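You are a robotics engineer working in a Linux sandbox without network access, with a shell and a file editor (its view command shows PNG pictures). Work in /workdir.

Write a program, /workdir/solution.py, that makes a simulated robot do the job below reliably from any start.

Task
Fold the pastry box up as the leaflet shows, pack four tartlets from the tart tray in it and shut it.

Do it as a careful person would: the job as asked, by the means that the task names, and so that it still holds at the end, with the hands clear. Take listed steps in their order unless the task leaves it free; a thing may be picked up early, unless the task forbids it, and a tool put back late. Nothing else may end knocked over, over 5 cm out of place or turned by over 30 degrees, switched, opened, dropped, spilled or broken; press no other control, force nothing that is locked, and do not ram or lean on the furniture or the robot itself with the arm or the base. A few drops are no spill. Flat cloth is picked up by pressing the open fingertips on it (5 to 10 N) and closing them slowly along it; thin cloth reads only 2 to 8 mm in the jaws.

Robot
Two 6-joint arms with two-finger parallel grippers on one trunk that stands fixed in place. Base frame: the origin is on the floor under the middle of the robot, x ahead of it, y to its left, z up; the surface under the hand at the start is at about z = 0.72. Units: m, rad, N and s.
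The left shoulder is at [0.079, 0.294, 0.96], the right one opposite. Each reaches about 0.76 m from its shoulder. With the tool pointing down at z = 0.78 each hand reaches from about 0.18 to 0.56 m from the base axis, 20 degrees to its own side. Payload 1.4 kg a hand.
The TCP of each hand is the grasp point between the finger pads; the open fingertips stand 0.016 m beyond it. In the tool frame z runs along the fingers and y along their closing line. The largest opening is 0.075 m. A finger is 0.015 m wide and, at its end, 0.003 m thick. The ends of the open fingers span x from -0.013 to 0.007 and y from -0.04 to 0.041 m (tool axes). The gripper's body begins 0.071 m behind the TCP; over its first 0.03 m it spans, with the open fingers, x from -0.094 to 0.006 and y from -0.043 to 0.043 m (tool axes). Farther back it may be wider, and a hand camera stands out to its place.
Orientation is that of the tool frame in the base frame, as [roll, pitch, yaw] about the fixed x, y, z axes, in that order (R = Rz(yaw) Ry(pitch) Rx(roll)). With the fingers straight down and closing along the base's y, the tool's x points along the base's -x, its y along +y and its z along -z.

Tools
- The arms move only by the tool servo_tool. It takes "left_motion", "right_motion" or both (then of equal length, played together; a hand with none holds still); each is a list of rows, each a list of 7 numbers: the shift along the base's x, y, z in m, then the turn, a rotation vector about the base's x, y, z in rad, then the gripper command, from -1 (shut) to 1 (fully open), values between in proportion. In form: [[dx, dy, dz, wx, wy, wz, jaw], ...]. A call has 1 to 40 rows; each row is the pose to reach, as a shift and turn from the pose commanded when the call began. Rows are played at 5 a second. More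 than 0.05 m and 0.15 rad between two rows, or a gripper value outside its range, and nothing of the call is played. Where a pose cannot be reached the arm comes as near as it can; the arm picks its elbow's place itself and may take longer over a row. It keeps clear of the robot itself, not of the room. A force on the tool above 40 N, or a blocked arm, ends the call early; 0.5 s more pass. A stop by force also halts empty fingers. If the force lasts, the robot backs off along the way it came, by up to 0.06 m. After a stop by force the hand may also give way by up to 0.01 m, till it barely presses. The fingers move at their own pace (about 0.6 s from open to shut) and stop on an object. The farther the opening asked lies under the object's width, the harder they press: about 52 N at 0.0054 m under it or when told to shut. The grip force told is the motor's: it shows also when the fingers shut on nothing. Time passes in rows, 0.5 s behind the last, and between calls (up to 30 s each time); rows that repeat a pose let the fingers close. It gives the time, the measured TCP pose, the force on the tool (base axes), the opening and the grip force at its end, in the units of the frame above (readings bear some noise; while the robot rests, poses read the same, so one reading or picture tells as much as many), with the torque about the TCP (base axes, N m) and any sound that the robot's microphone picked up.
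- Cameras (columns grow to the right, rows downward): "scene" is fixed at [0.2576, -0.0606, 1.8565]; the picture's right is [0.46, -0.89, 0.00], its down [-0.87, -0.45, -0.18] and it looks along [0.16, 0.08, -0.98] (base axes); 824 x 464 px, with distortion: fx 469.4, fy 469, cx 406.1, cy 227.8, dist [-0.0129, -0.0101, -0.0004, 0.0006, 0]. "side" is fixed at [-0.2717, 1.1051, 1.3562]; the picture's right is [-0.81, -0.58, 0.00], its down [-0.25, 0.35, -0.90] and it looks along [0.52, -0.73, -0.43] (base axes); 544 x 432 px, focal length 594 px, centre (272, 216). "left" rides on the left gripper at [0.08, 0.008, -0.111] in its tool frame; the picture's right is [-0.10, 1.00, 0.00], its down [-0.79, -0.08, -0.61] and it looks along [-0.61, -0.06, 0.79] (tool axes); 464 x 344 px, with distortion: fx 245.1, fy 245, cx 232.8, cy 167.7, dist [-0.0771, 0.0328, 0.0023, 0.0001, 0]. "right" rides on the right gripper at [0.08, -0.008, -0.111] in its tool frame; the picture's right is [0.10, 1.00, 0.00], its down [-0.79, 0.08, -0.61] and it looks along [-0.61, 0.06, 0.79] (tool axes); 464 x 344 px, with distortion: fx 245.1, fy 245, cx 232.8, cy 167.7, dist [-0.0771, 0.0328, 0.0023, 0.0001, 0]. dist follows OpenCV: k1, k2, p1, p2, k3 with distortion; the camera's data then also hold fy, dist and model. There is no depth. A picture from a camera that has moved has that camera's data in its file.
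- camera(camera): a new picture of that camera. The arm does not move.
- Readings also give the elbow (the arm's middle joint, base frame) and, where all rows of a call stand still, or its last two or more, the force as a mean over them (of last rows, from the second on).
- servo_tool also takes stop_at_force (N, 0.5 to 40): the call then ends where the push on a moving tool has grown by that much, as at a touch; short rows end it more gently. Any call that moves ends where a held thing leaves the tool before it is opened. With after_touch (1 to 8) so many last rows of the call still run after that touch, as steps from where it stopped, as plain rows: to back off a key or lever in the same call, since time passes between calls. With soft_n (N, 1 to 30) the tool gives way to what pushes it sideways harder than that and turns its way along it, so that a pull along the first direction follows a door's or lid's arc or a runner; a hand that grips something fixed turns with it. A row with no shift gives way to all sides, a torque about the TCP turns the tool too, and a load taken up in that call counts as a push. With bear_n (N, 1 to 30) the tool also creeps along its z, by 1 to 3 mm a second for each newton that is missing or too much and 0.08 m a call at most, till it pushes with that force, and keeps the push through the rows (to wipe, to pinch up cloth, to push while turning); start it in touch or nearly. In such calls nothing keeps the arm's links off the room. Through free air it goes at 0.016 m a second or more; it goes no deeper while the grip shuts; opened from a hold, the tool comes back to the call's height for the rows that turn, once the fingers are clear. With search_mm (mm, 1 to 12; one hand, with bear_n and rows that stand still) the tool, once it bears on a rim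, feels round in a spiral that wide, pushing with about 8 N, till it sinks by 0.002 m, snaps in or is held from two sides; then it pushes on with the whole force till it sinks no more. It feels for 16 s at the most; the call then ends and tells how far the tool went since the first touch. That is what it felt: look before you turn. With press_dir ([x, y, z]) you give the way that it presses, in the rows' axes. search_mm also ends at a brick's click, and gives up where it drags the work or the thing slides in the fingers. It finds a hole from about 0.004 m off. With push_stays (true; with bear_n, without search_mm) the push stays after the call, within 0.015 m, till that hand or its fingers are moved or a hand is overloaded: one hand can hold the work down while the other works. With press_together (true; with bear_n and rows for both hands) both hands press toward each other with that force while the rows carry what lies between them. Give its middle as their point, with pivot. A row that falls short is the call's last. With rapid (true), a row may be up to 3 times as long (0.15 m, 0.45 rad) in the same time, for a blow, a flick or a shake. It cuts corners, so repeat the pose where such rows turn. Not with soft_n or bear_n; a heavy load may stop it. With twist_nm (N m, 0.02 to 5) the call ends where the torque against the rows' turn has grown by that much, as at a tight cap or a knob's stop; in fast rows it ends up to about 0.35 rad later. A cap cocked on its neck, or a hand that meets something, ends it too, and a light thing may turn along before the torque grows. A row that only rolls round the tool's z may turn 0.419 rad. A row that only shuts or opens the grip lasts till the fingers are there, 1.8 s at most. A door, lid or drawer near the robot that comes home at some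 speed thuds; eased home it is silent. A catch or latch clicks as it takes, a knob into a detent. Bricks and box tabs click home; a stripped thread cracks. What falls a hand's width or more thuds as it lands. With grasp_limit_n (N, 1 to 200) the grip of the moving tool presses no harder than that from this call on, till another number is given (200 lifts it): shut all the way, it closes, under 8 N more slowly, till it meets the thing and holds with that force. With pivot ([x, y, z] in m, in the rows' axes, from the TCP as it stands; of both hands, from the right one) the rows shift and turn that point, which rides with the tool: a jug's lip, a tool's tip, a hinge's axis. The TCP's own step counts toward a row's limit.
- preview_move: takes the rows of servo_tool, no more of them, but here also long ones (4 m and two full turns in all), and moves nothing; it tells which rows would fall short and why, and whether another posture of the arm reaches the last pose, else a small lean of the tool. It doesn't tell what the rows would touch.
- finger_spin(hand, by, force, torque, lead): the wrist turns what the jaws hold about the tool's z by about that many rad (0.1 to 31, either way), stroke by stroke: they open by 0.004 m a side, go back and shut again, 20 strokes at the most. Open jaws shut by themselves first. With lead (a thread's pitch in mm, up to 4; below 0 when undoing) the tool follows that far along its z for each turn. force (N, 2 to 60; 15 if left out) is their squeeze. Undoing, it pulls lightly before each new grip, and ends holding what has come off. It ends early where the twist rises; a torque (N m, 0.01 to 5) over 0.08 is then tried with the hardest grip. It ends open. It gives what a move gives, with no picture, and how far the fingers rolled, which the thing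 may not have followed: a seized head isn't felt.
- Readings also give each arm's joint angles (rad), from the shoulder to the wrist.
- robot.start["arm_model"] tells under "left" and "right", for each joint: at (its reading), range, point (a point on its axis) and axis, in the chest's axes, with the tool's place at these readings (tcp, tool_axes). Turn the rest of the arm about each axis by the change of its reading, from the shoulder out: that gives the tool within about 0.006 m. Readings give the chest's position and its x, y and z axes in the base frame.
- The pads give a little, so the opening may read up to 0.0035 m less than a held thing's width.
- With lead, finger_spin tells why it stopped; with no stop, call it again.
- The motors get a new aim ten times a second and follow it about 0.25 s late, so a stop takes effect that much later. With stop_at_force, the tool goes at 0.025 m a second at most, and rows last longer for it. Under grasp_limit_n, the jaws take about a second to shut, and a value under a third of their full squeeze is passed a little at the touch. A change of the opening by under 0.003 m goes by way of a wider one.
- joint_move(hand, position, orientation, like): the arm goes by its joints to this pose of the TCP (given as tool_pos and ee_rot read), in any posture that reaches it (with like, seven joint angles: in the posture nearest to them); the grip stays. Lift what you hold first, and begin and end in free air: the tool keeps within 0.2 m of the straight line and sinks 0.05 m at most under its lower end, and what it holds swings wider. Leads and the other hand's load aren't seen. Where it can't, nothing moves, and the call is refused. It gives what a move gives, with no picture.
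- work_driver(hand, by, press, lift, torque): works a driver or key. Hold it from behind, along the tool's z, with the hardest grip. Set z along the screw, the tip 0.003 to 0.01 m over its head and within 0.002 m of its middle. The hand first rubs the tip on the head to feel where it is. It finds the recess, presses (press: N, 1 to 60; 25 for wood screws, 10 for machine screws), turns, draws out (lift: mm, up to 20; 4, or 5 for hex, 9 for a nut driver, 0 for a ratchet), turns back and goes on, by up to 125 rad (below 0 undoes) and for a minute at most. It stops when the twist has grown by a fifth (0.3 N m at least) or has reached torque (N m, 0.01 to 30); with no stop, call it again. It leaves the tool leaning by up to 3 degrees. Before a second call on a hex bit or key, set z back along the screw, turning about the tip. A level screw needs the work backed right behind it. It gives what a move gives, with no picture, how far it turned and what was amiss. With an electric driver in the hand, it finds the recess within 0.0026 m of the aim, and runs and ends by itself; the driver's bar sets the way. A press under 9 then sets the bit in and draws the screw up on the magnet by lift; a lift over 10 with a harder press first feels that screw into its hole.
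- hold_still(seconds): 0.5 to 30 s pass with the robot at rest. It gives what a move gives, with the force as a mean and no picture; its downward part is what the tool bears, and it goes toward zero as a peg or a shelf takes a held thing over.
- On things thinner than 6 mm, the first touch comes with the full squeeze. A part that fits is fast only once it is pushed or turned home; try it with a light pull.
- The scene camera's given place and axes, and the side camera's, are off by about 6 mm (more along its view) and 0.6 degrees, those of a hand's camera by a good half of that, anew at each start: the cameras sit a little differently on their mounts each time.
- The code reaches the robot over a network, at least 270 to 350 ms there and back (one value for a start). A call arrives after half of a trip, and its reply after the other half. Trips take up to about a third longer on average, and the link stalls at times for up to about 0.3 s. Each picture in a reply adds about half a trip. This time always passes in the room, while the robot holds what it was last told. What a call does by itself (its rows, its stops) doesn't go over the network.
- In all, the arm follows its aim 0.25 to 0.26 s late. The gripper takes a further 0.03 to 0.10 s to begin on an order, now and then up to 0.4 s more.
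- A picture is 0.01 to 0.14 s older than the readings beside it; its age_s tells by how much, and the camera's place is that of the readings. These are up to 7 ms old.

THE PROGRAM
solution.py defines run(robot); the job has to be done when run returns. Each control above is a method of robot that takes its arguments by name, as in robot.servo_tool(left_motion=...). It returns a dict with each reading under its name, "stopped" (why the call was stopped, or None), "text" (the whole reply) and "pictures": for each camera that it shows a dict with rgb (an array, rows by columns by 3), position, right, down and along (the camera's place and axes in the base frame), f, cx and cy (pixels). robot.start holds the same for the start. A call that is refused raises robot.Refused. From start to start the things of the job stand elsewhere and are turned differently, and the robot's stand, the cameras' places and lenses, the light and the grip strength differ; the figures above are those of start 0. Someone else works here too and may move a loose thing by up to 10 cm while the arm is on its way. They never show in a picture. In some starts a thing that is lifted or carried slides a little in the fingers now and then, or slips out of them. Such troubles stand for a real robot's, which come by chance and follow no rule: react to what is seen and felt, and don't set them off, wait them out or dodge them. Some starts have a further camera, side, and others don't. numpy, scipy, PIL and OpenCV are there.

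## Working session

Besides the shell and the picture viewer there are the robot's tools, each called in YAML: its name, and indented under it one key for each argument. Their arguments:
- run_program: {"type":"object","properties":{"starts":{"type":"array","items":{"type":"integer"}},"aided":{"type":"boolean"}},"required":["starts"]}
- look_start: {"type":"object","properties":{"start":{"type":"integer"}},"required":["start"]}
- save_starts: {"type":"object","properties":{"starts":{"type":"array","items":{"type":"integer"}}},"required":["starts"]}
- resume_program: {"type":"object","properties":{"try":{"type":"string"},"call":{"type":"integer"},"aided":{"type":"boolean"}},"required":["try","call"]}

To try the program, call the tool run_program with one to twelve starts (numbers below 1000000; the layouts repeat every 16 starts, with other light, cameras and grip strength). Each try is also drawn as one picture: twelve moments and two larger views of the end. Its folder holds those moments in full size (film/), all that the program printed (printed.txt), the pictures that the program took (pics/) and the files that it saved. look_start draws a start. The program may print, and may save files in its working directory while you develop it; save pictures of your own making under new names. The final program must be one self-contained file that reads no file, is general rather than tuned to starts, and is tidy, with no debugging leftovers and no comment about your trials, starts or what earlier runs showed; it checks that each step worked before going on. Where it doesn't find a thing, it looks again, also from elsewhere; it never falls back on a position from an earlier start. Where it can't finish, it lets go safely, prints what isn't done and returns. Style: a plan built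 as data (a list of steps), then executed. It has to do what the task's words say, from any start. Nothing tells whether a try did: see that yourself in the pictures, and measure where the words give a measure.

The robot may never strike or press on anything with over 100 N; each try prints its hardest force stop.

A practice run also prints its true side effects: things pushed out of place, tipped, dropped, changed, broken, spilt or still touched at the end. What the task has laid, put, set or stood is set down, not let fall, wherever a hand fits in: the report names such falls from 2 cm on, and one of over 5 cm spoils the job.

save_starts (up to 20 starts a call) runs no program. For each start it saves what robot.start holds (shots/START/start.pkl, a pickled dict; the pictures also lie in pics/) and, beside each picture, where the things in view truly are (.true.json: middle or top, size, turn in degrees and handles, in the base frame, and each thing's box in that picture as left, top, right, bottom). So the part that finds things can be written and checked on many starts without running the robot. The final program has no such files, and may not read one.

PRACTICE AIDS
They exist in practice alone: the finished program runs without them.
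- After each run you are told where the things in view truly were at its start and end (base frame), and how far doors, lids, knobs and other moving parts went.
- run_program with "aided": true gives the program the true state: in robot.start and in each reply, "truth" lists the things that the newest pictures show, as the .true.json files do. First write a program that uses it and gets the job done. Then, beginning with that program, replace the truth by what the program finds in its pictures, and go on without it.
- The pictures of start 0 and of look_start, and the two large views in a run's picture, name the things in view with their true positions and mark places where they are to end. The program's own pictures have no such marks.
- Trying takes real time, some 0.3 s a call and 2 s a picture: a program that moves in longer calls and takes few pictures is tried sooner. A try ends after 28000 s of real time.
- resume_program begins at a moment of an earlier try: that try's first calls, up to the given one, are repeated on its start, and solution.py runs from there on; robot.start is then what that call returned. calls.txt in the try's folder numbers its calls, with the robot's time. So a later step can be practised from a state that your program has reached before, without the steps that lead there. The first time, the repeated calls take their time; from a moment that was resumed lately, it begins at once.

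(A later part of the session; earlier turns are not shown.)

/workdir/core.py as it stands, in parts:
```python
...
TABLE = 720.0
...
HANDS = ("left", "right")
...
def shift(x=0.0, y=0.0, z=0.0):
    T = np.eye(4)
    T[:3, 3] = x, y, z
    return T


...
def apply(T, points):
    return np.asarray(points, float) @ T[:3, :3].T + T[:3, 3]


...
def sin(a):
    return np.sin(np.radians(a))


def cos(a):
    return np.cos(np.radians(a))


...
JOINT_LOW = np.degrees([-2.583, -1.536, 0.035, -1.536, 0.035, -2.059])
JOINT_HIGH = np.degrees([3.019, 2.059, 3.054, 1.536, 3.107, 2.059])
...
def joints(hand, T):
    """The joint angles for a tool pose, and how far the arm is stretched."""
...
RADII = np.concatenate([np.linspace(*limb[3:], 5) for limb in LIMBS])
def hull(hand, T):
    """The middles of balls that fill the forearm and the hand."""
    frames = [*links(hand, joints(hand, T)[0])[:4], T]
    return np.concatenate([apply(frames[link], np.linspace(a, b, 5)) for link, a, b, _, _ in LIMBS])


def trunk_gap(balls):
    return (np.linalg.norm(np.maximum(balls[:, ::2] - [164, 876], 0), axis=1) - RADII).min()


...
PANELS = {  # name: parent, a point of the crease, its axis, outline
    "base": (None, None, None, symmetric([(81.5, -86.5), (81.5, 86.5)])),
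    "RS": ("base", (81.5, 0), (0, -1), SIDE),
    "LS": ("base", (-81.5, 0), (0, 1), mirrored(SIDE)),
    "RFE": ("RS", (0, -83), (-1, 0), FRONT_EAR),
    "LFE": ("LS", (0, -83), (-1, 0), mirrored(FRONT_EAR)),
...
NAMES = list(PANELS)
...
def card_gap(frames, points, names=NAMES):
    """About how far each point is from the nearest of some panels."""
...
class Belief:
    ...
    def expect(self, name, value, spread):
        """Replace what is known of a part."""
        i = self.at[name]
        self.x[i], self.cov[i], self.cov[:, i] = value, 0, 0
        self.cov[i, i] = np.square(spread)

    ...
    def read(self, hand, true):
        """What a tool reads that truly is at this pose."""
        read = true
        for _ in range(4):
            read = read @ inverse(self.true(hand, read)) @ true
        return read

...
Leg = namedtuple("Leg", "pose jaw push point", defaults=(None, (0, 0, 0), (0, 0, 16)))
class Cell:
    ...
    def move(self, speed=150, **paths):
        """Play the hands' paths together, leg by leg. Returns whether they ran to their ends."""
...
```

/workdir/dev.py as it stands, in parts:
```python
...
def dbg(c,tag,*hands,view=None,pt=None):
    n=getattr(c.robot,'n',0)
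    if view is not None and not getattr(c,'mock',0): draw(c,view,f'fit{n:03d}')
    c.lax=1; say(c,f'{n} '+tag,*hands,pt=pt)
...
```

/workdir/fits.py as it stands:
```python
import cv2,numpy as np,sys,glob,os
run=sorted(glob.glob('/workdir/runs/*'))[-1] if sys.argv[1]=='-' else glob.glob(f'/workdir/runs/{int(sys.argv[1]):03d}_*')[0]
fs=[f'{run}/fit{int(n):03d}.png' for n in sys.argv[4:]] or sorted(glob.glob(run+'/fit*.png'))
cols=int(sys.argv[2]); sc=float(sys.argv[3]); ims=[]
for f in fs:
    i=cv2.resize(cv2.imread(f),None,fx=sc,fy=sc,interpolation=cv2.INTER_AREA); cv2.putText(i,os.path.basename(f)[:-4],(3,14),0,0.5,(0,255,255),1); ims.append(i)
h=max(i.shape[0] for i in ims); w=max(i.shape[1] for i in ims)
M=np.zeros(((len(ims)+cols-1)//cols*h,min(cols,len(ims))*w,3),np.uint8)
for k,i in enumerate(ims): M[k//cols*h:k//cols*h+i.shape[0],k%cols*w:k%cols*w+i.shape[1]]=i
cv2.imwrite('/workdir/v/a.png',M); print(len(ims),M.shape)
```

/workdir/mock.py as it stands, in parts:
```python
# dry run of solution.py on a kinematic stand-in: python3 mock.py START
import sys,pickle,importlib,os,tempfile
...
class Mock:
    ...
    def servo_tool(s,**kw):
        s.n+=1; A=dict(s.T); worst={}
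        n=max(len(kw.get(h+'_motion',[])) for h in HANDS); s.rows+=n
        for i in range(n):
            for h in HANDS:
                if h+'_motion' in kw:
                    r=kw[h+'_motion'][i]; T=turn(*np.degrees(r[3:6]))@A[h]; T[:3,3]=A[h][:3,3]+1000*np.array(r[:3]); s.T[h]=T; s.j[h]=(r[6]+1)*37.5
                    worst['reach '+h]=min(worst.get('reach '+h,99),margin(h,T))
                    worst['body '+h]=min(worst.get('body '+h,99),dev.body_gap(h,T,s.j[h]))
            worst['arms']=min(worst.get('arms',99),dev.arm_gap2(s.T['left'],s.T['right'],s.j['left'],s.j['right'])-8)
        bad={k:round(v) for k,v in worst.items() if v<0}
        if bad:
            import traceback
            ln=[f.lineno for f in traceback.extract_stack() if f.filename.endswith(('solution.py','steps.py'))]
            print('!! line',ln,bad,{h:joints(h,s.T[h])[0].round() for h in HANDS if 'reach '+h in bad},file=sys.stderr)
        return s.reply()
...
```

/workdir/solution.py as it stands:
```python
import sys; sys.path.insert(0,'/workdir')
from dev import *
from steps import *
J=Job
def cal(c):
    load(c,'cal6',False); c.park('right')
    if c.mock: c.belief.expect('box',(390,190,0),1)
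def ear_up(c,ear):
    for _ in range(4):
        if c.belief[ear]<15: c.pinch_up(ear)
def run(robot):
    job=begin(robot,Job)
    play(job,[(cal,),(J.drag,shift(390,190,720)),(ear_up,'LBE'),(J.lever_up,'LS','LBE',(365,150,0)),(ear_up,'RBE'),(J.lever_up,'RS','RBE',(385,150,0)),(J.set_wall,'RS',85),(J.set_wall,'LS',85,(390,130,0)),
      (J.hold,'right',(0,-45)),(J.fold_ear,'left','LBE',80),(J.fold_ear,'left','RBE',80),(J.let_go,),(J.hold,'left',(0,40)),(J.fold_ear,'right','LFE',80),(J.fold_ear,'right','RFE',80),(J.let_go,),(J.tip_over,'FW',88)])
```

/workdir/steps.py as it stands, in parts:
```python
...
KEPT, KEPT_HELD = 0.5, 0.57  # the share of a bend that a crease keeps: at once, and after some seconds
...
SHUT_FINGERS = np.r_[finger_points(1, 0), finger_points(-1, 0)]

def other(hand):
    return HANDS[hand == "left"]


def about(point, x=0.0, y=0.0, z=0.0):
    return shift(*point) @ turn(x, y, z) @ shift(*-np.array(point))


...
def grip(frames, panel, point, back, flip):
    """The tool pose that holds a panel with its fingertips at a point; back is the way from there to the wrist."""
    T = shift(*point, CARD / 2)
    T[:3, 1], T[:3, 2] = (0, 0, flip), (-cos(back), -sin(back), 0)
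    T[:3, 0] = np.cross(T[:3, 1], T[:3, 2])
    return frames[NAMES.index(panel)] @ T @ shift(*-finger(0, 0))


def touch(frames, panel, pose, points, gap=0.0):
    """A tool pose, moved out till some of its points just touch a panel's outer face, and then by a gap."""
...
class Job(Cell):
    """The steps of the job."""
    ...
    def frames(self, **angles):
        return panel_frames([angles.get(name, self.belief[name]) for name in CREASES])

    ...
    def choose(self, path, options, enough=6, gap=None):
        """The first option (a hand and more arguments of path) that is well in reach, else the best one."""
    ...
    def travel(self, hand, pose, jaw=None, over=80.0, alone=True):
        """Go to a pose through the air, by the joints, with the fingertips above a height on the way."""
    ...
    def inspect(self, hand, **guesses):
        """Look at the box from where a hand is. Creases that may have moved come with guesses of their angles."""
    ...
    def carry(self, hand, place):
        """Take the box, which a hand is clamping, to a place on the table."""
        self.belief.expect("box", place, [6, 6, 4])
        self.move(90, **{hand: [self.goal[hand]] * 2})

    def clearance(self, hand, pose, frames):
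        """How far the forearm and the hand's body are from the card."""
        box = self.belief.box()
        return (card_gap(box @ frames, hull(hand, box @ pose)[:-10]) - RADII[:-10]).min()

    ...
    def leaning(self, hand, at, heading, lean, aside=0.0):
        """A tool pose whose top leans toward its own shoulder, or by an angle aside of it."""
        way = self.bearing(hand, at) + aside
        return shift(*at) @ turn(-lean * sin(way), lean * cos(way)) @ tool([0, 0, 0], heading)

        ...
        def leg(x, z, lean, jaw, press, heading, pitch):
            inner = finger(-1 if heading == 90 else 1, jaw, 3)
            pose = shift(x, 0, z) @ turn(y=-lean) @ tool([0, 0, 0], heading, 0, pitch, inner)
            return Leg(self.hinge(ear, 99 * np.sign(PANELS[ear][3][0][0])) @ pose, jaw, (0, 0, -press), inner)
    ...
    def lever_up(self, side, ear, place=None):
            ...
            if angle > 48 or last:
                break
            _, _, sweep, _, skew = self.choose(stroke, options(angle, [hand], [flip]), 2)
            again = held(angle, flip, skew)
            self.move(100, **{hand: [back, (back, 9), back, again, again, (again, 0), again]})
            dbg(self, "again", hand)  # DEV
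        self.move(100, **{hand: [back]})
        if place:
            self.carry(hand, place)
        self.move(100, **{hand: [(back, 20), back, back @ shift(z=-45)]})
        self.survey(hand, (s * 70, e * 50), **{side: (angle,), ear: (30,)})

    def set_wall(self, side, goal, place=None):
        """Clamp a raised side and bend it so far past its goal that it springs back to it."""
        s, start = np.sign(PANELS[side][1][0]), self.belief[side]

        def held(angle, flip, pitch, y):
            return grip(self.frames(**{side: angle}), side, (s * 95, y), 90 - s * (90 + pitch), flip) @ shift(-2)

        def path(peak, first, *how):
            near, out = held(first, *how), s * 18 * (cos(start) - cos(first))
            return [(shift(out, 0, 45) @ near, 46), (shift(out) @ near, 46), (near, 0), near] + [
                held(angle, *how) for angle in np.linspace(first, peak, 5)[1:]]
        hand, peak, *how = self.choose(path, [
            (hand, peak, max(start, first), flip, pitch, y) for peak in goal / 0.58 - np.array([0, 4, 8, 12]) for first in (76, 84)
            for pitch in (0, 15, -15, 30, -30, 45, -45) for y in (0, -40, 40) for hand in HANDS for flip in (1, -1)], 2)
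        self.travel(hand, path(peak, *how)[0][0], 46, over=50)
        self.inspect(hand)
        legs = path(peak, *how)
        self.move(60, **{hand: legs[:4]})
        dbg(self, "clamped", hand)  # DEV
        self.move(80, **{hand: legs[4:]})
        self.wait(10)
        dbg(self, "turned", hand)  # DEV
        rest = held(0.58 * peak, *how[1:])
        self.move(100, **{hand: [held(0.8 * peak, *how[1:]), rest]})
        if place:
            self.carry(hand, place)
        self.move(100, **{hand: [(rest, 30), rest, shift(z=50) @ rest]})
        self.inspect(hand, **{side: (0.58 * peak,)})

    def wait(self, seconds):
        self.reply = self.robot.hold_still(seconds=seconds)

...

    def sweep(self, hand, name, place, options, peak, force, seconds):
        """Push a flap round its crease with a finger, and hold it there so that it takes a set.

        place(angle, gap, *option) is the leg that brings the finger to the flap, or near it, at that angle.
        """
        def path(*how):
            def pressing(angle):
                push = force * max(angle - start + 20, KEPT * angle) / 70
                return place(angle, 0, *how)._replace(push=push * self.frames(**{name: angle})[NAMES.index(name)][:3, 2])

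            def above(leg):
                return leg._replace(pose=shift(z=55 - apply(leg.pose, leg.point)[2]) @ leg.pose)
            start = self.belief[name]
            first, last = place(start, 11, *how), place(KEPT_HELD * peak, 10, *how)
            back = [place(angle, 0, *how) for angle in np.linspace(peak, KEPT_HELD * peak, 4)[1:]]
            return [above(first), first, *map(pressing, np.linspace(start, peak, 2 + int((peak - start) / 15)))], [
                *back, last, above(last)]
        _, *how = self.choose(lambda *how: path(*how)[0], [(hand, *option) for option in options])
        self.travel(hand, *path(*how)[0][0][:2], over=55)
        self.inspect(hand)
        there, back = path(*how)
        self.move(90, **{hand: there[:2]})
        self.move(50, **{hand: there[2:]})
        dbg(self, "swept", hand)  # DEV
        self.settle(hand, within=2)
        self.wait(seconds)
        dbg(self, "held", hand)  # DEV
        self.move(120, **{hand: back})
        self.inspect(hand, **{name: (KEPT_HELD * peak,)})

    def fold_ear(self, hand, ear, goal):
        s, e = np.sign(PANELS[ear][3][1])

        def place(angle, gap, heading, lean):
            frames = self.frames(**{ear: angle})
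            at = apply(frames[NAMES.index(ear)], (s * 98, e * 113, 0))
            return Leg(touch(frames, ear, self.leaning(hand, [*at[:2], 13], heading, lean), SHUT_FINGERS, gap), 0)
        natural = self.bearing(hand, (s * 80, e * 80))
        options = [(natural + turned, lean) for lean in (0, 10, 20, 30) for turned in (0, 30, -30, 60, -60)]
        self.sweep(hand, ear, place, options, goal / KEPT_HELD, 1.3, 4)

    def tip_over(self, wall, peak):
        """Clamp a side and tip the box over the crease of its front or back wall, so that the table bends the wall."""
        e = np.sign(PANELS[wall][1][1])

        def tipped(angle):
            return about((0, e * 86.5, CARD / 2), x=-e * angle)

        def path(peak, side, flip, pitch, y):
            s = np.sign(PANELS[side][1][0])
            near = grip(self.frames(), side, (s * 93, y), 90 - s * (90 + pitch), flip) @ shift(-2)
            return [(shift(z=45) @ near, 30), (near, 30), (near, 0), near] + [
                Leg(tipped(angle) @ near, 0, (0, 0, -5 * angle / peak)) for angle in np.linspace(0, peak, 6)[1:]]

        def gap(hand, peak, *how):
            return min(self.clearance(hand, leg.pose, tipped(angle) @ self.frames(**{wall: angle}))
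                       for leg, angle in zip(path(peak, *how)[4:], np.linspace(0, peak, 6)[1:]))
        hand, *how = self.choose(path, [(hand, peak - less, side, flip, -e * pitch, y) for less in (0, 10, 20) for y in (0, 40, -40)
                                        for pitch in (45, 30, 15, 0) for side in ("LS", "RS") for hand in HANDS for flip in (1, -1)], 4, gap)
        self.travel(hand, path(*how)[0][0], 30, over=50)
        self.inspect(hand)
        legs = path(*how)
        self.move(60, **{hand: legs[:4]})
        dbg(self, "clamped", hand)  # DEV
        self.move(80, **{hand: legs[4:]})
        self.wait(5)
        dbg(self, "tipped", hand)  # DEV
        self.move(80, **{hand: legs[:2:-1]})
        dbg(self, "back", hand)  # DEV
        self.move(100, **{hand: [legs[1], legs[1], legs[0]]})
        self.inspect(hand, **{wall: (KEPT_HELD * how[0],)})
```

```bash
cd /workdir; grep -v "see \|rolled" runs/061_start6/printed.txt | head -60 | cut -c1-150; python3 fits.py - 3 0.45 139 147 150 158 164 170
```

```text
resumed 039_start6/state_0008.pkl 0.0020
choose left 90 0 slack 12
14 closed | l -97.2 107.8 -3.1 F 1 -1 18 w45.8 g10 | box 16 -8 2 y-2 t0  
== step 2 ear_up ['LBE'] call 22 t38 | box 16 -10 1 y-2 t0 LBE21 
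choose left 0 58 -1 25 slack 2
27 clamped | l -90.2 88.7 29.8 F -1 3 8 w2.0 g59 | box 23 -30 2 y-2 t0 LBE53 
29 turned | l -68.1 90.8 26.0 F -1 -0 2 w1.9 g59 | box 7 -30 1 y-5 t0 LBE52 LS57 
choose left 31 66 -1 56 slack 4
30 again | l -78.7 84.5 33.3 F 0 -0 6 w2.0 g59 | box 7 -40 1 y-4 t0 LBE51 LS29 
32 turned | l -55.8 95.7 11.9 F -1 -0 1 w1.9 g58 | box -0 -25 7 y-7 t3 LBE53 LS92 
choose left 0 85 slack 35
== step 3 lever_up ['LS', 'LBE'] call 38 t75 | box 15 -9 2 y-1 t0 LBE30 LS49 
choose left 90 10 slack 16
46 closed | l 94.8 107.8 -5.2 F 2 -1 17 w45.0 g11 | box 14 -8 1 y-1 t0 LBE30 LS49 
choose left 90 10 slack 16
60 closed | l 97.6 106.7 -5.1 F 2 1 19 w44.9 g13 | box 14 -8 2 y-2 t0 RBE6 LBE30 LS49 
== step 4 ear_up ['RBE'] call 68 t123 | box 13 -9 2 y-2 t0 RBE30 LBE30 LS49 
choose left 0 58 -1 5 slack 5
74 clamped | l 105.9 89.3 24.0 F 1 1 2 w1.8 g60 | box 19 -20 1 y-2 t0 RBE56 LBE30 LS49 
76 turned | l 80.5 87.6 31.8 F -1 0 4 w1.8 g59 | box 27 -28 2 y0 t0 RBE54 RS58 LBE30 LS49 
choose left 31 66 -1 41 slack 3
77 again | l 87.0 88.1 26.9 F -1 0 -0 w2.0 g59 | box 31 -26 2 y-1 t0 RBE56 RS30 LBE30 LS49 
79 turned | l 66.3 91.5 20.7 F -1 0 5 w2.0 g59 | box 33 -24 16 y1 t4 RBE55 BW-10 LID12 RS93 LBE30 LW3 LS49 
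choose left 0 85 slack 26
== step 5 lever_up ['RS', 'RBE'] call 85 t160 | box 15 -13 2 y-2 t0 RBE30 RS51 LBE30 LS49 
choose left 147 76 -1 -15 40 slack 4
88 clamped | l 83.4 38.5 20.2 F 0 -0 2 w1.8 g59 | box 8 -12 2 y-2 t0 RS75 RBE30 LBE30 LS49 
90 turned | l 76.7 36.7 19.8 F 1 -0 3 w1.9 g59 | box 29 -15 4 y-2 t2 RS146 RBE-24 LBE30 RFE-22 LS49 
== step 6 set_wall ['RS', 85] call 94 t190 | box 12 -13 2 y-2 t0 RS87 RBE-4 RFE-9 LBE30 LS49 
choose left 139 76 1 -30 0 slack 7
97 clamped | l -76.7 -5.6 21.1 F 1 -1 3 w1.8 g58 | box 28 -14 2 y-2 t0 LS74 LBE30 RS86 RBE-4 LW1 
99 turned | l -67.3 -3.7 14.1 F -2 0 1 w1.8 g59 | box 15 -14 2 y-3 t0 LS137 LBE-3 LFE-3 RS86 RBE-4 RFE-9 
== step 7 set_wall ['LS', 85] call 104 t226 | box 16 -11 1 y-3 t0 LS78 LBE6 LFE-1 RS86 LW1 RBE-4 
choose right 179 30 42 slack 20
108 pinned | r -3.7 -50.7 0.1 F 0 -1 15 w0.0 g44 | box 11 -12 1 y-3 t0 LFE-1 LS78 RFE-9 RS86 LBE6 RBE-4 
== step 8 hold ['right'] call 109 t239 | box 11 -12 1 y-3 t0 LFE-1 LS78 RFE-9 RS86 LBE6 RBE-4 
choose left 160 0 slack 8
113 swept | l -66.8 64.3 15.6 F 1 1 0 w0.0 g41 | box 15 -14 1 y-3 t0 LBE149 LS77 LFE-1 RFE-9 RS86 LW1 
116 held | l -59.5 66.1 14.2 F 1 1 0 w0.0 g41 | box 15 -14 1 y-3 t0 LBE133 LS77 LFE-1 RFE-9 RS86 LW1 
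== step 9 fold_ear ['left', 'LBE', 80] call 119 t263 | box 15 -14 1 y-3 t0 LBE78 LFE-1 LS77 RFE-9 RS86 LW1 
choose left 168 0 slack 7
123 swept | l 58.5 89.7 11.9 F -0 4 -0 w0.0 g40 | box 15 -14 1 y-3 t0 RBE81 LFE-1 LS77 RS86 RFE-9 
127 held | l 53.1 69.0 18.8 F 1 -1 4 w0.0 g40 | box 14 -15 1 y-3 t0 RBE146 RS88 LFE-1 LS77 RFE-9 LBE78 
== step 10 fold_ear ['left', 'RBE', 80] call 130 t286 | box 15 -14 1 y-2 t0 RBE85 LFE-1 LS77 RFE-9 RS87 
== step 11 let_go [] call 132 t290 | box 16 -14 2 y-2 t0 RBE85 LFE-1 LS77 LBE78 RS87 
choose left 180 30 -70 slack 20
136 pinned | l -2.8 45.4 -1.9 F -1 -0 13 w0.0 g40 | box 16 -13 1 y-2 t0 LBE78 RBE85 LS77 RS87 LFE-1 LW1 
== step 12 hold ['left'] call 137 t301 | box 16 -13 1 y-2 t0 LBE78 RBE85 LS77 RS87 LFE-1 LW1 
choose right -97 0 slack 7
141 swept | r -76.4 -102.1 22.4 F -2 -7 2 w0.0 g45 | box 11 -12 1 y-3 t0 LFE92 LBE78 RBE85 LS92 RS87 
145 held | r -74.0 -98.8 18.9 F -2 -6 10 w0.0 g45 | box 12 -11 1 y-3 t0 LFE95 LBE78 RBE85 LS93 RS87 
== step 13 fold_ear ['right', 'LFE', 80] call 148 t327 | box 11 -12 1 y-3 t0 LFE55 LBE78 RBE85 LS81 RS87 RFE-9 
choose right -81 20 slack 7
152 swept | r 71.7 -52.1 28.8 F -2 -1 0 w0.0 g45 | box 11 -11 1 y-3 t0 RFE158 RS78 LBE78 RBE85 LS81 LFE55 
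156 held | r 60.7 -63.0 17.5 F -2 -2 -0 w0.0 g45 | box 11 -11 1 y-3 t0 RFE138 LBE78 RBE85 RS78 LS81 LFE55 
== step 14 fold_ear ['right', 'RFE', 80] call 159 t353 | box 11 -12 1 y-3 t0 RFE82 LBE78 RBE85 LS81 RS78 LFE55 
== step 15 let_go [] call 161 t357 | box 11 -12 2 y-3 t0 RFE82 RBE85 LBE78 LS81 LFE55 RS78 
choose right 68 LS -1 15 40 slack 1
165 clamped | r -83.9 42.9 16.3 F -0 -1 1 w1.9 g59 | box 9 -9 2 y-3 t0 LS81 LBE78 LFE55 RBE85 LW1 RS78 
167 tipped | r -82.9 -47.8 122.7 F -0 1 3 w1.9 g58 | box 6 -67 81 y0 t57 LS79 LBE78 BW-1 LFE77 RBE85 FW48 WT9 LW1 RS78 IW1 
6 (620, 1254, 3)
```

View /workdir/v/a.png

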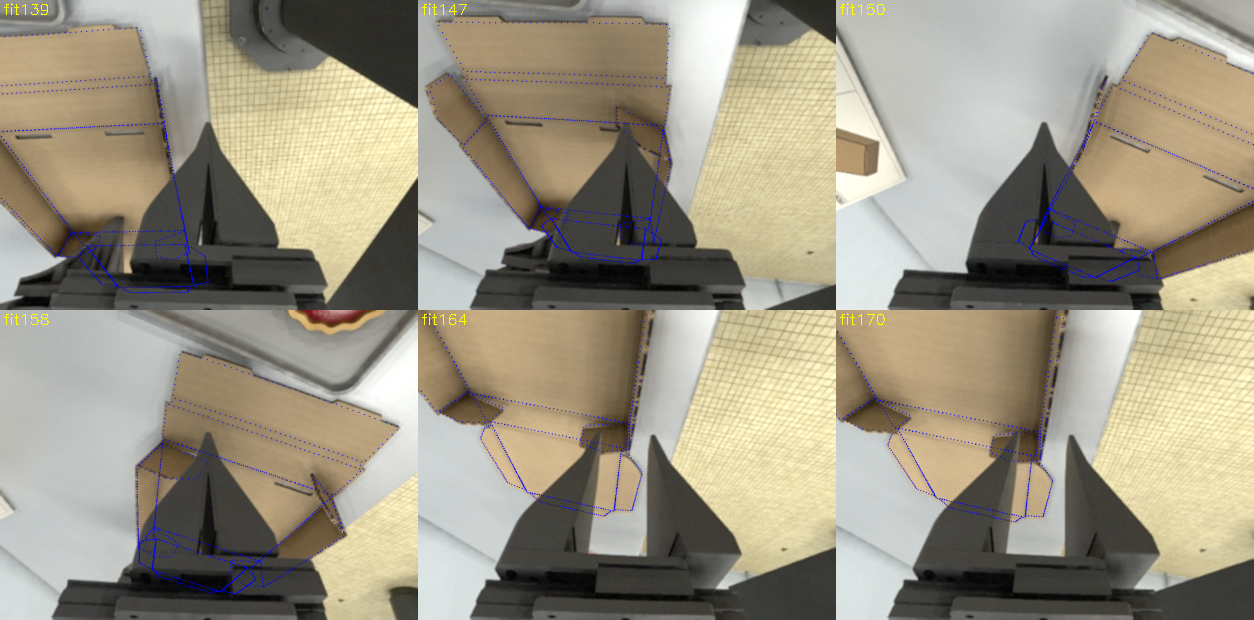

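```bash
cd /workdir; cat > t7.py <<'E'
from steps import *
import mock,dev,sys
j=Job(mock.Mock(6))
for k,v in dict(LS=83,RS=83,LFE=80,RFE=80,LBE=80,RBE=80).items(): j.belief.expect(k,v,1)
wall=sys.argv[1]; e=np.sign(PANELS[wall][1][1])
if wall=='BW':
    for k in ('FW','WT','IW','LS','RS','LFE','RFE'): j.belief.expect(k,90,1)
def parts(hand,T,F):
    W=j.belief.box()@T; H=hull(hand,W); q,st=joints(hand,W)
    return dict(lim=min((q-JOINT_LOW).min()-2,(JOINT_HIGH-q).min()-2),st=(498-st)/2,trunk=trunk_gap(H)/2,table=((H[:,2]-RADII)[:-10].min()-TABLE-6)/2,card=j.clearance(hand,T,F)/2)
for box in ((390,130,0),(390,190,0),(430,190,0),(350,190,0),(390,190,-20),(390,190,20)):
    j.belief.expect('box',box,1); res=[]
    for side in ('LS','RS'):
      s=np.sign(PANELS[side][1][0])
      for hand in HANDS:
        for flip in (1,-1):
          for pitch in (55,45,30,15,0):
            for y in (-50,0,50):
                near=grip(j.frames(),side,(s*93,y),90-s*(90-e*pitch),flip)@shift(-2)
                for a in range(0,125,8):
                    M=about((0,e*86.5,1.5),x=-e*a); p=parts(hand,M@near,M@j.frames(**{wall:a}))
                    if min(p.values())<3: break
                res.append((a-8,side,hand[0],flip,pitch,y,min(p,key=p.get)))
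    print(box,sorted(res)[::-1][:4])
E
python3 t7.py FW; python3 t7.py BW
```

```text
(390, 130, 0) [(64, 'LS', 'r', -1, 15, 50, 'lim'), (56, 'LS', 'r', -1, 15, 0, 'table'), (56, 'LS', 'r', -1, 0, -50, 'table'), (48, 'LS', 'r', -1, 30, 50, 'lim')]
(390, 190, 0) [(56, 'LS', 'r', -1, 30, 50, 'lim'), (48, 'LS', 'l', 1, 0, 50, 'lim'), (48, 'LS', 'l', 1, 0, 0, 'lim'), (48, 'LS', 'l', 1, 0, -50, 'lim')]
(430, 190, 0) [(48, 'LS', 'l', 1, 0, 50, 'lim'), (48, 'LS', 'l', 1, 0, 0, 'lim'), (48, 'LS', 'l', 1, 0, -50, 'lim'), (40, 'LS', 'r', -1, 30, 0, 'table')]
(350, 190, 0) [(56, 'LS', 'r', -1, 15, 0, 'trunk'), (56, 'LS', 'l', 1, 0, 50, 'lim'), (48, 'LS', 'r', -1, 30, 50, 'trunk'), (48, 'LS', 'l', 1, 0, 0, 'lim')]
(390, 190, -20) [(64, 'LS', 'l', 1, 0, 50, 'lim'), (64, 'LS', 'l', 1, 0, 0, 'table'), (56, 'LS', 'l', 1, 15, 50, 'lim'), (48, 'LS', 'l', 1, 15, 0, 'table')]
(390, 190, 20) [(56, 'LS', 'r', -1, 30, 50, 'lim'), (56, 'LS', 'r', -1, 15, 0, 'table'), (56, 'LS', 'r', -1, 0, -50, 'table'), (40, 'LS', 'r', -1, 30, 0, 'table')]
(390, 130, 0) [(72, 'RS', 'l', 1, 0, 0, 'table'), (72, 'RS', 'l', 1, 0, -50, 'lim'), (72, 'RS', 'l', -1, 0, -50, 'lim'), (64, 'RS', 'l', 1, 15, -50, 'lim')]
(390, 190, 0) [(64, 'RS', 'l', 1, 0, 0, 'lim'), (64, 'RS', 'l', 1, 0, -50, 'lim'), (64, 'RS', 'l', -1, 0, -50, 'lim'), (64, 'LS', 'l', -1, 15, -50, 'table')]
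(430, 190, 0) [(72, 'LS', 'l', -1, 0, -50, 'lim'), (64, 'RS', 'l', 1, 0, 0, 'lim'), (64, 'RS', 'l', 1, 0, -50, 'lim'), (64, 'RS', 'l', -1, 0, -50, 'lim')]
(350, 190, 0) [(72, 'RS', 'l', 1, 0, 0, 'lim'), (72, 'RS', 'l', 1, 0, -50, 'lim'), (64, 'LS', 'l', -1, 15, -50, 'table'), (64, 'LS', 'l', -1, 0, 0, 'table')]
(390, 190, -20) [(64, 'LS', 'l', -1, 0, 0, 'lim'), (56, 'LS', 'l', -1, 0, -50, 'lim'), (48, 'RS', 'l', 1, 0, -50, 'lim'), (48, 'RS', 'l', -1, 0, -50, 'lim')]
(390, 190, 20) [(72, 'RS', 'l', -1, 0, 0, 'lim'), (72, 'RS', 'l', -1, 0, -50, 'lim'), (72, 'LS', 'l', 1, 0, 0, 'lim'), (72, 'LS', 'l', 1, 0, -50, 'lim')]
```

```bash
cd /workdir; python3 - <<'E'
s=open('steps.py').read()
a=s.index('    def set_wall'); b=s.index('    def wait')
s=s[:a]+'''    def bend(self, name, peaks, firsts, depth, seconds, place=None):
        """Clamp a raised flap at some depth from its crease, turn it to a peak and hold it there to take a set."""
        _, point, axis, _ = PANELS[name]
        out, start = np.degrees(np.arctan2(axis[0], -axis[1])), self.belief[name]

        def held(angle, flip, pitch, along):
            at = point + depth * np.array([cos(out), sin(out)]) + along * np.array(axis)
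            return grip(self.frames(**{name: angle}), name, at, out + pitch, flip) @ shift(-2)

        def path(peak, first, *how):
            near = held(first, *how)
            wide = near @ shift(y=-how[0] * 18 * sin(first - start))
            return [(wide @ shift(z=-45), 46), (wide, 46), (near, 0), near] + [
                held(angle, *how) for angle in np.linspace(first, peak, 5)[1:]]
        hand, peak, *how = self.choose(path, [
            (hand, peak, max(start, first), flip, pitch, along) for peak in peaks for first in firsts
            for pitch in (0, 15, -15, 30, -30, 45, -45) for along in (0, -40, 40) for hand in HANDS for flip in (1, -1)], 2)
        self.travel(hand, path(peak, *how)[0][0], 46, over=50)
        self.inspect(hand)
        legs = path(peak, *how)
        self.move(60, **{hand: legs[:4]})
        dbg(self, "clamped", hand)  # DEV
        self.move(80, **{hand: legs[4:]})
        self.wait(seconds)
        dbg(self, "turned", hand)  # DEV
        rest = held(kept(peak), *how[1:])
        self.move(100, **{hand: [held((peak + kept(peak)) / 2, *how[1:]), rest]})
        if place:
            self.carry(hand, place)
        self.move(100, **{hand: [(rest, 30), rest, rest @ shift(z=-70 + depth)]})
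        self.inspect(hand, **{name: (kept(peak),)})

'''+s[b:]
s=s.replace('''def other(hand):''','''def kept(peak):
    """The angle to which a crease springs back after it was held at a peak."""
    return 0.66 * max(0, peak - 17)


def other(hand):''')
s=s.replace("def sweep(self, hand, name, place, options, peak, force, seconds):","def sweep(self, hand, name, place, options, peak, force, seconds, gap):")
s=s.replace("_, *how = self.choose(lambda *how: path(*how)[0], [(hand, *option) for option in options])","_, *how = self.choose(lambda *how: path(*how)[0], [(hand, *option) for option in options], 5, lambda _, *how: gap(path(*how)[0]))")
a=s.index('    def fold_ear'); b=s.index('    def tip_over')
s=s[:a]+'''    def fold_ear(self, hand, ear, goal):
        s, e = np.sign(PANELS[ear][3][1])

        def place(angle, gap, heading, lean):
            frames = self.frames(**{ear: angle})
            at = apply(frames[NAMES.index(ear)], (s * 98, e * 117, 0))
            return Leg(touch(frames, ear, self.leaning(hand, [*at[:2], 16], heading + s * e * (angle - 70) / 2, lean), SHUT_FINGERS, gap), 0)

        def gap(legs):
            return min(card_gap(self.frames(), apply(leg.pose, SHUT_FINGERS), [PANELS[ear][0]]).min() for leg in legs[2:]) - 6
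        toward = np.degrees(np.arctan2(-e * cos(70), s * sin(70)))
        options = [(toward + turned, lean) for lean in (0, 10, 20, 30) for turned in (0, 25, -25, 50, -50, 75, -75, 100, -100)]
        self.sweep(hand, ear, place, options, goal / KEPT_HELD, 1.3, 4, gap)

'''+s[b:]
s=s.replace("def tip_over(self, wall, peak):","def tip_over(self, wall, place):")
s=s.replace('''(hand, peak - less, side, flip, -e * pitch, y) for less in (0, 10, 20) for y in (0, 40, -40)
                                        for pitch in (45, 30, 15, 0)''','''(hand, peak, side, flip, -e * pitch, -e * y) for peak in (80, 72, 64, 56) for y in (0, 50)
                                        for pitch in (30, 15, 0)''').replace("for flip in (1, -1)], 4, gap)","for flip in (1, -1)], 2, gap)")
s=s.replace('''        self.move(80, **{hand: legs[4:]})
        self.wait(5)''','''        self.carry(hand, place)
        self.move(80, **{hand: legs[4:]})
        self.wait(5)''').replace("(KEPT_HELD * how[0],)","(kept(how[0] - 15),)")
s=s.replace('''        hand, *how = self.choose(path, [(hand, peak, side''','''        now = copy.deepcopy(self.belief)
        self.belief.expect("box", place, 1)
        hand, *how = self.choose(path, [(hand, peak, side''').replace('''        self.travel(hand, path(*how)[0][0], 30, over=50)''','''        self.belief = now
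        self.travel(hand, path(*how)[0][0], 30, over=50)''')
open('steps.py','w').write(s)
s=open('solution.py').read()
s=s.replace("(J.set_wall,'RS',85),(J.set_wall,'LS',85,(390,130,0))","(J.bend,'RS',(147,143,139),(76,84),14,10),(J.bend,'LS',(147,143,139),(76,84),14,10,(390,150,0))").replace("(J.tip_over,'FW',88)","(J.tip_over,'FW',(390,160,0)),(J.bend,'FW',(96,90,84),(45,55),22,6)")
open('solution.py','w').write(s)
E
time python3 mock.py 6 2>&1 | tail -12
```

```text
choose left 0 85 slack 29
choose left 147 76 -1 15 0 slack 4
choose left 143 76 1 -30 0 slack 5
choose right 180 30 39 slack 20
choose left -160 0 slack 6
choose left -120 10 slack 5
choose left 180 30 -72 slack 20
choose right 160 10 slack 6
choose right -80 30 slack 6
choose right 64 LS -1 15 0 slack 2
choose right 96 45 1 -15 0 slack 5
start 6 calls 103 rows 752
real	0m32.022s
user	0m33.160s
sys	0m2.309s
```

resume_program:
  try: "061_start6"
  call: 137
  aided: true

```text
start 6: the program ran to its end; ended at 418 s after 44 calls; force stops 0; side effects: none; picture: runs/062_start6/film.png
truly, at the start (base frame, m): pastry box middle [0.465, 0.142, 0.721], turned -3.0 degrees; tartlet middle [0.422, -0.109, 0.733], turned -98.0 degrees; pastry box inside top [0.465, 0.144, 0.723], turned -3.0 degrees; tartlet middle [0.499, -0.111, 0.733], turned -75.0 degrees; tartlet middle [0.649, -0.132, 0.733], turned -29.0 degrees; tartlet middle [0.573, -0.13, 0.733], turned -52.0 degrees; pastry box left front ear middle [0.359, 0.042, 0.721], turned to 0.0 degrees (shut 90.0, open 0.0); pastry box left side middle [0.365, 0.148, 0.721], turned to 0.0 degrees (shut 90.0, open 0.0); pastry box inner wall middle [0.456, -0.006, 0.721], turned to 0.0 degrees (shut 90.0, open 0.0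); pastry box wall top middle [0.457, 0.015, 0.721], turned to 0.0 degrees (shut 90.0, open 0.0); pastry box left back ear middle [0.371, 0.252, 0.721], turned to 0.0 degrees (shut 90.0, open 0.0); tart tray middle [0.536, -0.12, 0.724], turned -98.0 degrees; pastry box front wall middle [0.459, 0.037, 0.721], turned to -0.0 degrees (shut 90.0, open 0.0); pastry box back wall middle [0.47, 0.247, 0.721], turned to -0.0 degrees (shut 90.0, open 0.0); hopper lid middle [0.46, -0.407, 0.736], turned -90.0 degrees; pastry box right front ear middle [0.558, 0.031, 0.721], turned to 0.0 degrees (shut 90.0, open 0.0)
truly, at the end (base frame, m): pastry box middle [0.361, 0.132, 0.722], turned -9.0 degrees; tartlet middle [0.421, -0.114, 0.733], turned -97.0 degrees; pastry box inside top [0.361, 0.133, 0.723], turned -9.0 degrees; tartlet middle [0.498, -0.115, 0.733], turned -74.0 degrees; tartlet middle [0.648, -0.133, 0.733], turned -28.0 degrees; tartlet middle [0.572, -0.132, 0.733], turned -51.0 degrees; pastry box inner wall middle [0.339, -0.015, 0.722], turned to 0.3 degrees (shut 90.0, open 0.0); pastry box wall top middle [0.342, 0.006, 0.722], turned to 0.2 degrees (shut 90.0, open 0.0); pastry box front wall middle [0.345, 0.028, 0.722], turned to -0.0 degrees (shut 90.0, open 0.0); pastry box left front ear middle [0.25, 0.041, 0.733], turned to 0.0 degrees (shut 90.0, open 0.0); pastry box right front ear middle [0.444, 0.012, 0.722], turned to 0.4 degrees (shut 90.0, open 0.0); pastry box left side middle [0.266, 0.146, 0.733], turned to 39.5 degrees (shut 90.0, open 0.0); pastry box right side middle [0.46, 0.117, 0.722], turned to 0.1 degrees (shut 90.0, open 0.0); pastry box left back ear middle [0.287, 0.247, 0.74], turned to 23.2 degrees (shut 90.0, open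 0.0); pastry box back wall middle [0.377, 0.236, 0.722], turned to -0.0 degrees (shut 90.0, open 0.0); tart tray middle [0.535, -0.124, 0.724], turned -97.0 degrees
truly, parts that move: pastry box left front ear turns from 90 (shut) to 0 (open) degrees: 0 at the start, 0 to 0 on the way, 0 at the end; pastry box left side turns from 90 (shut) to 0 (open) degrees: 0 at the start, -0.1 to 91.6 on the way, 39.5 at the end; pastry box inner wall turns from 90 (shut) to 0 (open) degrees: 0 at the start, 0 to 0.3 on the way, 0.3 at the end; pastry box wall top turns from 90 (shut) to 0 (open) degrees: 0 at the start, -0.1 to 0.2 on the way, 0.2 at the end; pastry box left back ear turns from 90 (shut) to 0 (open) degrees: 0 at the start, 0 to 55.3 on the way, 23.2 at the end; pastry box front wall turns from 90 (shut) to 0 (open) degrees: -0 at the start, -0 to 0.6 on the way, -0 at the end; pastry box back wall turns from 90 (shut) to 0 (open) degrees: -0 at the start, -0.2 to 0.8 on the way, -0 at the end; pastry box right front ear turns from 90 (shut) to 0 (open) degrees: 0 at the start, 0 to 0.4 on the way, 0.4 at the end
resumed 061_start6/state_0137.pkl 0.0081
choose right 160 0 slack 6
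139 see 0.00 d0.8  | box -46 -11 1 y-9 t0 RBE10 LS49 LBE23 
141 swept | r -77.5 -55.4 20.6 F -2 -3 -0 w0.0 g45 | box -46 -11 1 y-9 t0 RBE10 LS49 LBE23 
145 held | r -68.3 -65.0 20.9 F -1 -0 1 w0.0 g45 | box -46 -11 1 y-9 t0 RBE10 LS49 LBE23 
147 see 0.00 d0.2  | box -46 -11 1 y-9 t0 RBE10 LBE23 
== step 13 fold_ear ['right', 'LFE', 80] call 148 t322 | box -46 -11 1 y-9 t0 RBE10 LBE23 
choose right -80 30 slack 4
150 see 0.00 d1.3  | box -46 -11 1 y-9 t0 RBE10 LBE23 
152 swept | r 90.5 -56.3 18.1 F -4 -3 1 w0.0 g45 | box -47 -11 1 y-9 t0 RBE10 LBE23 LS49 
156 held | r 97.5 -62.1 23.1 F -2 -2 1 w0.0 g45 | box -47 -11 1 y-9 t0 RBE10 LBE23 LS49 
158 see 0.00 d1.0  | box -47 -11 1 y-9 t0 RBE10 LBE23 LS49 
== step 14 fold_ear ['right', 'RFE', 80] call 159 t357 | box -47 -11 1 y-9 t0 RBE10 LBE23 LS49 
== step 15 let_go [] call 161 t361 | box -47 -11 1 y-9 t0 RBE10 LBE23 LS49 
choose right 56 LS -1 0 0 slack 3
164 see 0.62 d0.5  | box -8 -21 1 y-3 t0 LS49 LBE23 RBE10 
165 clamped | r -88.3 3.6 22.9 F 0 -5 2 w29.8 | box -8 -21 3 y-3 t1 LS39 LBE23 RBE10 right hand out of reach, : row 8 (row 8: the arm would meet the robot's body; short by 0.004 m and 0.0 rad)
168 tipped | r -102.5 -69.6 33.2 F -0 -0 -1 w0.0 g46 | box -30 -43 1 y-8 t0 LS39 LBE23 RBE10 
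169 back | r -87.2 1.5 10.0 F -0 -4 2 w0.0 g45 | box -28 -41 1 y-8 t0 LS39 LBE23 RBE10 
171 see 0.70 d1.2  | box -13 -31 1 y-3 t0 LS39 LBE23 RBE10 
== step 16 tip_over ['FW'] call 172 t392 | box -13 -31 1 y-3 t0 LS39 LBE23 RBE10 
choose right 96 45 1 0 40 slack 7
174 see 0.79 d0.1  | box 5 -16 1 y-2 t0 LS39 LBE23 
175 clamped | r -39.7 -104.8 7.9 F 0 -0 -0 w0.0 g45 | box 7 -3 2 y-2 t0 LS40 LBE23 
177 turned | r -37.8 -85.4 17.1 F -0 -0 0 w0.0 g45 | box 7 -3 2 y-2 t0 LS40 LBE23 RBE10 
180 see 0.88 d0.4  | box 9 -10 2 y-2 t0 LS40 LBE23 
== step 17 bend ['FW', 22, 6] call 181 t418 | box 9 -10 2 y-2 t0 LS40 LBE23
```

```bash
cd /workdir; paste runs/061_start6/calls.txt runs/062_start6/calls.txt | awk 'NR<32 || NR%10==0' | head -50; ls runs/062_start6 | head -20; paste runs/059_start6/calls.txt runs/060_start6/calls.txt | awk 'NR<14 || NR%10==0' | head -22
```

```text
1 2.4 s servo_tool	1 2.4 s servo_tool
2 3.8 s hold_still	2 3.8 s hold_still
3 6.8 s servo_tool	3 6.8 s servo_tool
4 7.2 s camera	4 7.2 s camera
5 12.3 s servo_tool	5 12.3 s servo_tool
6 14.4 s servo_tool	6 14.4 s servo_tool
7 14.9 s camera	7 14.9 s camera
8 16.4 s hold_still	8 16.4 s hold_still
9 18.6 s servo_tool	9 18.6 s servo_tool
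10 18.9 s camera	10 18.9 s camera
11 20.8 s servo_tool	11 20.8 s servo_tool
12 21.9 s servo_tool	12 21.7 s servo_tool
13 23.9 s servo_tool	13 23.7 s servo_tool
14 25.8 s servo_tool	14 25.6 s servo_tool
15 27.2 s servo_tool	15 27.0 s servo_tool
16 29.0 s servo_tool	16 28.7 s servo_tool
17 30.6 s servo_tool	17 30.7 s servo_tool
18 31.9 s servo_tool	18 32.0 s servo_tool
19 33.5 s servo_tool	19 33.6 s servo_tool
20 35.9 s servo_tool	20 35.8 s servo_tool
21 36.5 s camera	21 36.4 s camera
22 38.4 s hold_still	22 38.3 s hold_still
23 41.8 s servo_tool	23 41.7 s servo_tool
24 42.2 s camera	24 41.9 s camera
25 43.8 s servo_tool	25 43.4 s servo_tool
26 44.9 s servo_tool	26 44.5 s servo_tool
27 47.5 s servo_tool	27 47.1 s servo_tool
28 50.4 s servo_tool	28 49.8 s servo_tool
29 53.3 s hold_still	29 52.8 s hold_still
30 57.9 s servo_tool	30 57.0 s servo_tool
31 60.9 s servo_tool	31 60.0 s servo_tool
40 78.0 s camera	40 76.4 s camera
50 94.7 s servo_tool	50 91.9 s servo_tool
60 110.6 s servo_tool	60 108.0 s servo_tool
70 127.2 s camera	70 123.3 s camera
80 152.4 s servo_tool	80 148.0 s servo_tool
90 182.8 s hold_still	90 178.0 s hold_still
100 219.7 s servo_tool	100 214.3 s servo_tool
110 243.4 s servo_tool	110 237.7 s servo_tool
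120 266.2 s servo_tool	120 260.0 s servo_tool
130 285.6 s hold_still	130 279.2 s hold_still
140 308.7 s servo_tool	140 302.4 s servo_tool
150 332.4 s camera	150 335.5 s camera
160 355.8 s servo_tool	160 359.9 s servo_tool
170 387.7 s camera	170 389.4 s servo_tool
	180 415.6 s camera
calls.txt
film
film.png
fit139.png
fit147.png
fit150.png
fit158.png
fit164.png
fit171.png
fit174.png
fit180.png
log.pkl
pics
printed.txt
solution.py
state_0148.pkl
state_0159.pkl
state_0161.pkl
state_0172.pkl
state_0181.pkl
1 2.4 s servo_tool	1 2.4 s servo_tool
2 3.8 s hold_still	2 3.8 s hold_still
3 6.8 s servo_tool	3 6.8 s servo_tool
4 7.2 s camera	4 7.2 s camera
5 12.3 s servo_tool	5 12.3 s servo_tool
6 14.4 s servo_tool	6 14.4 s servo_tool
7 14.9 s camera	7 14.9 s camera
8 16.4 s hold_still	8 16.4 s hold_still
9 18.6 s servo_tool	9 18.6 s servo_tool
10 18.9 s camera	10 18.9 s camera
11 20.8 s servo_tool	11 20.8 s servo_tool
12 21.9 s servo_tool	12 21.7 s servo_tool
13 23.6 s servo_tool	13 23.4 s servo_tool
20 35.7 s servo_tool	20 35.9 s servo_tool
30 50.1 s servo_tool	30 50.4 s servo_tool
40 66.0 s servo_tool	40 65.7 s servo_tool
50 92.4 s camera	50 91.1 s camera
60 108.7 s servo_tool	60 107.9 s servo_tool
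70 124.2 s servo_tool	70 124.7 s servo_tool
80 146.3 s hold_still	
90 177.6 s hold_still	
```

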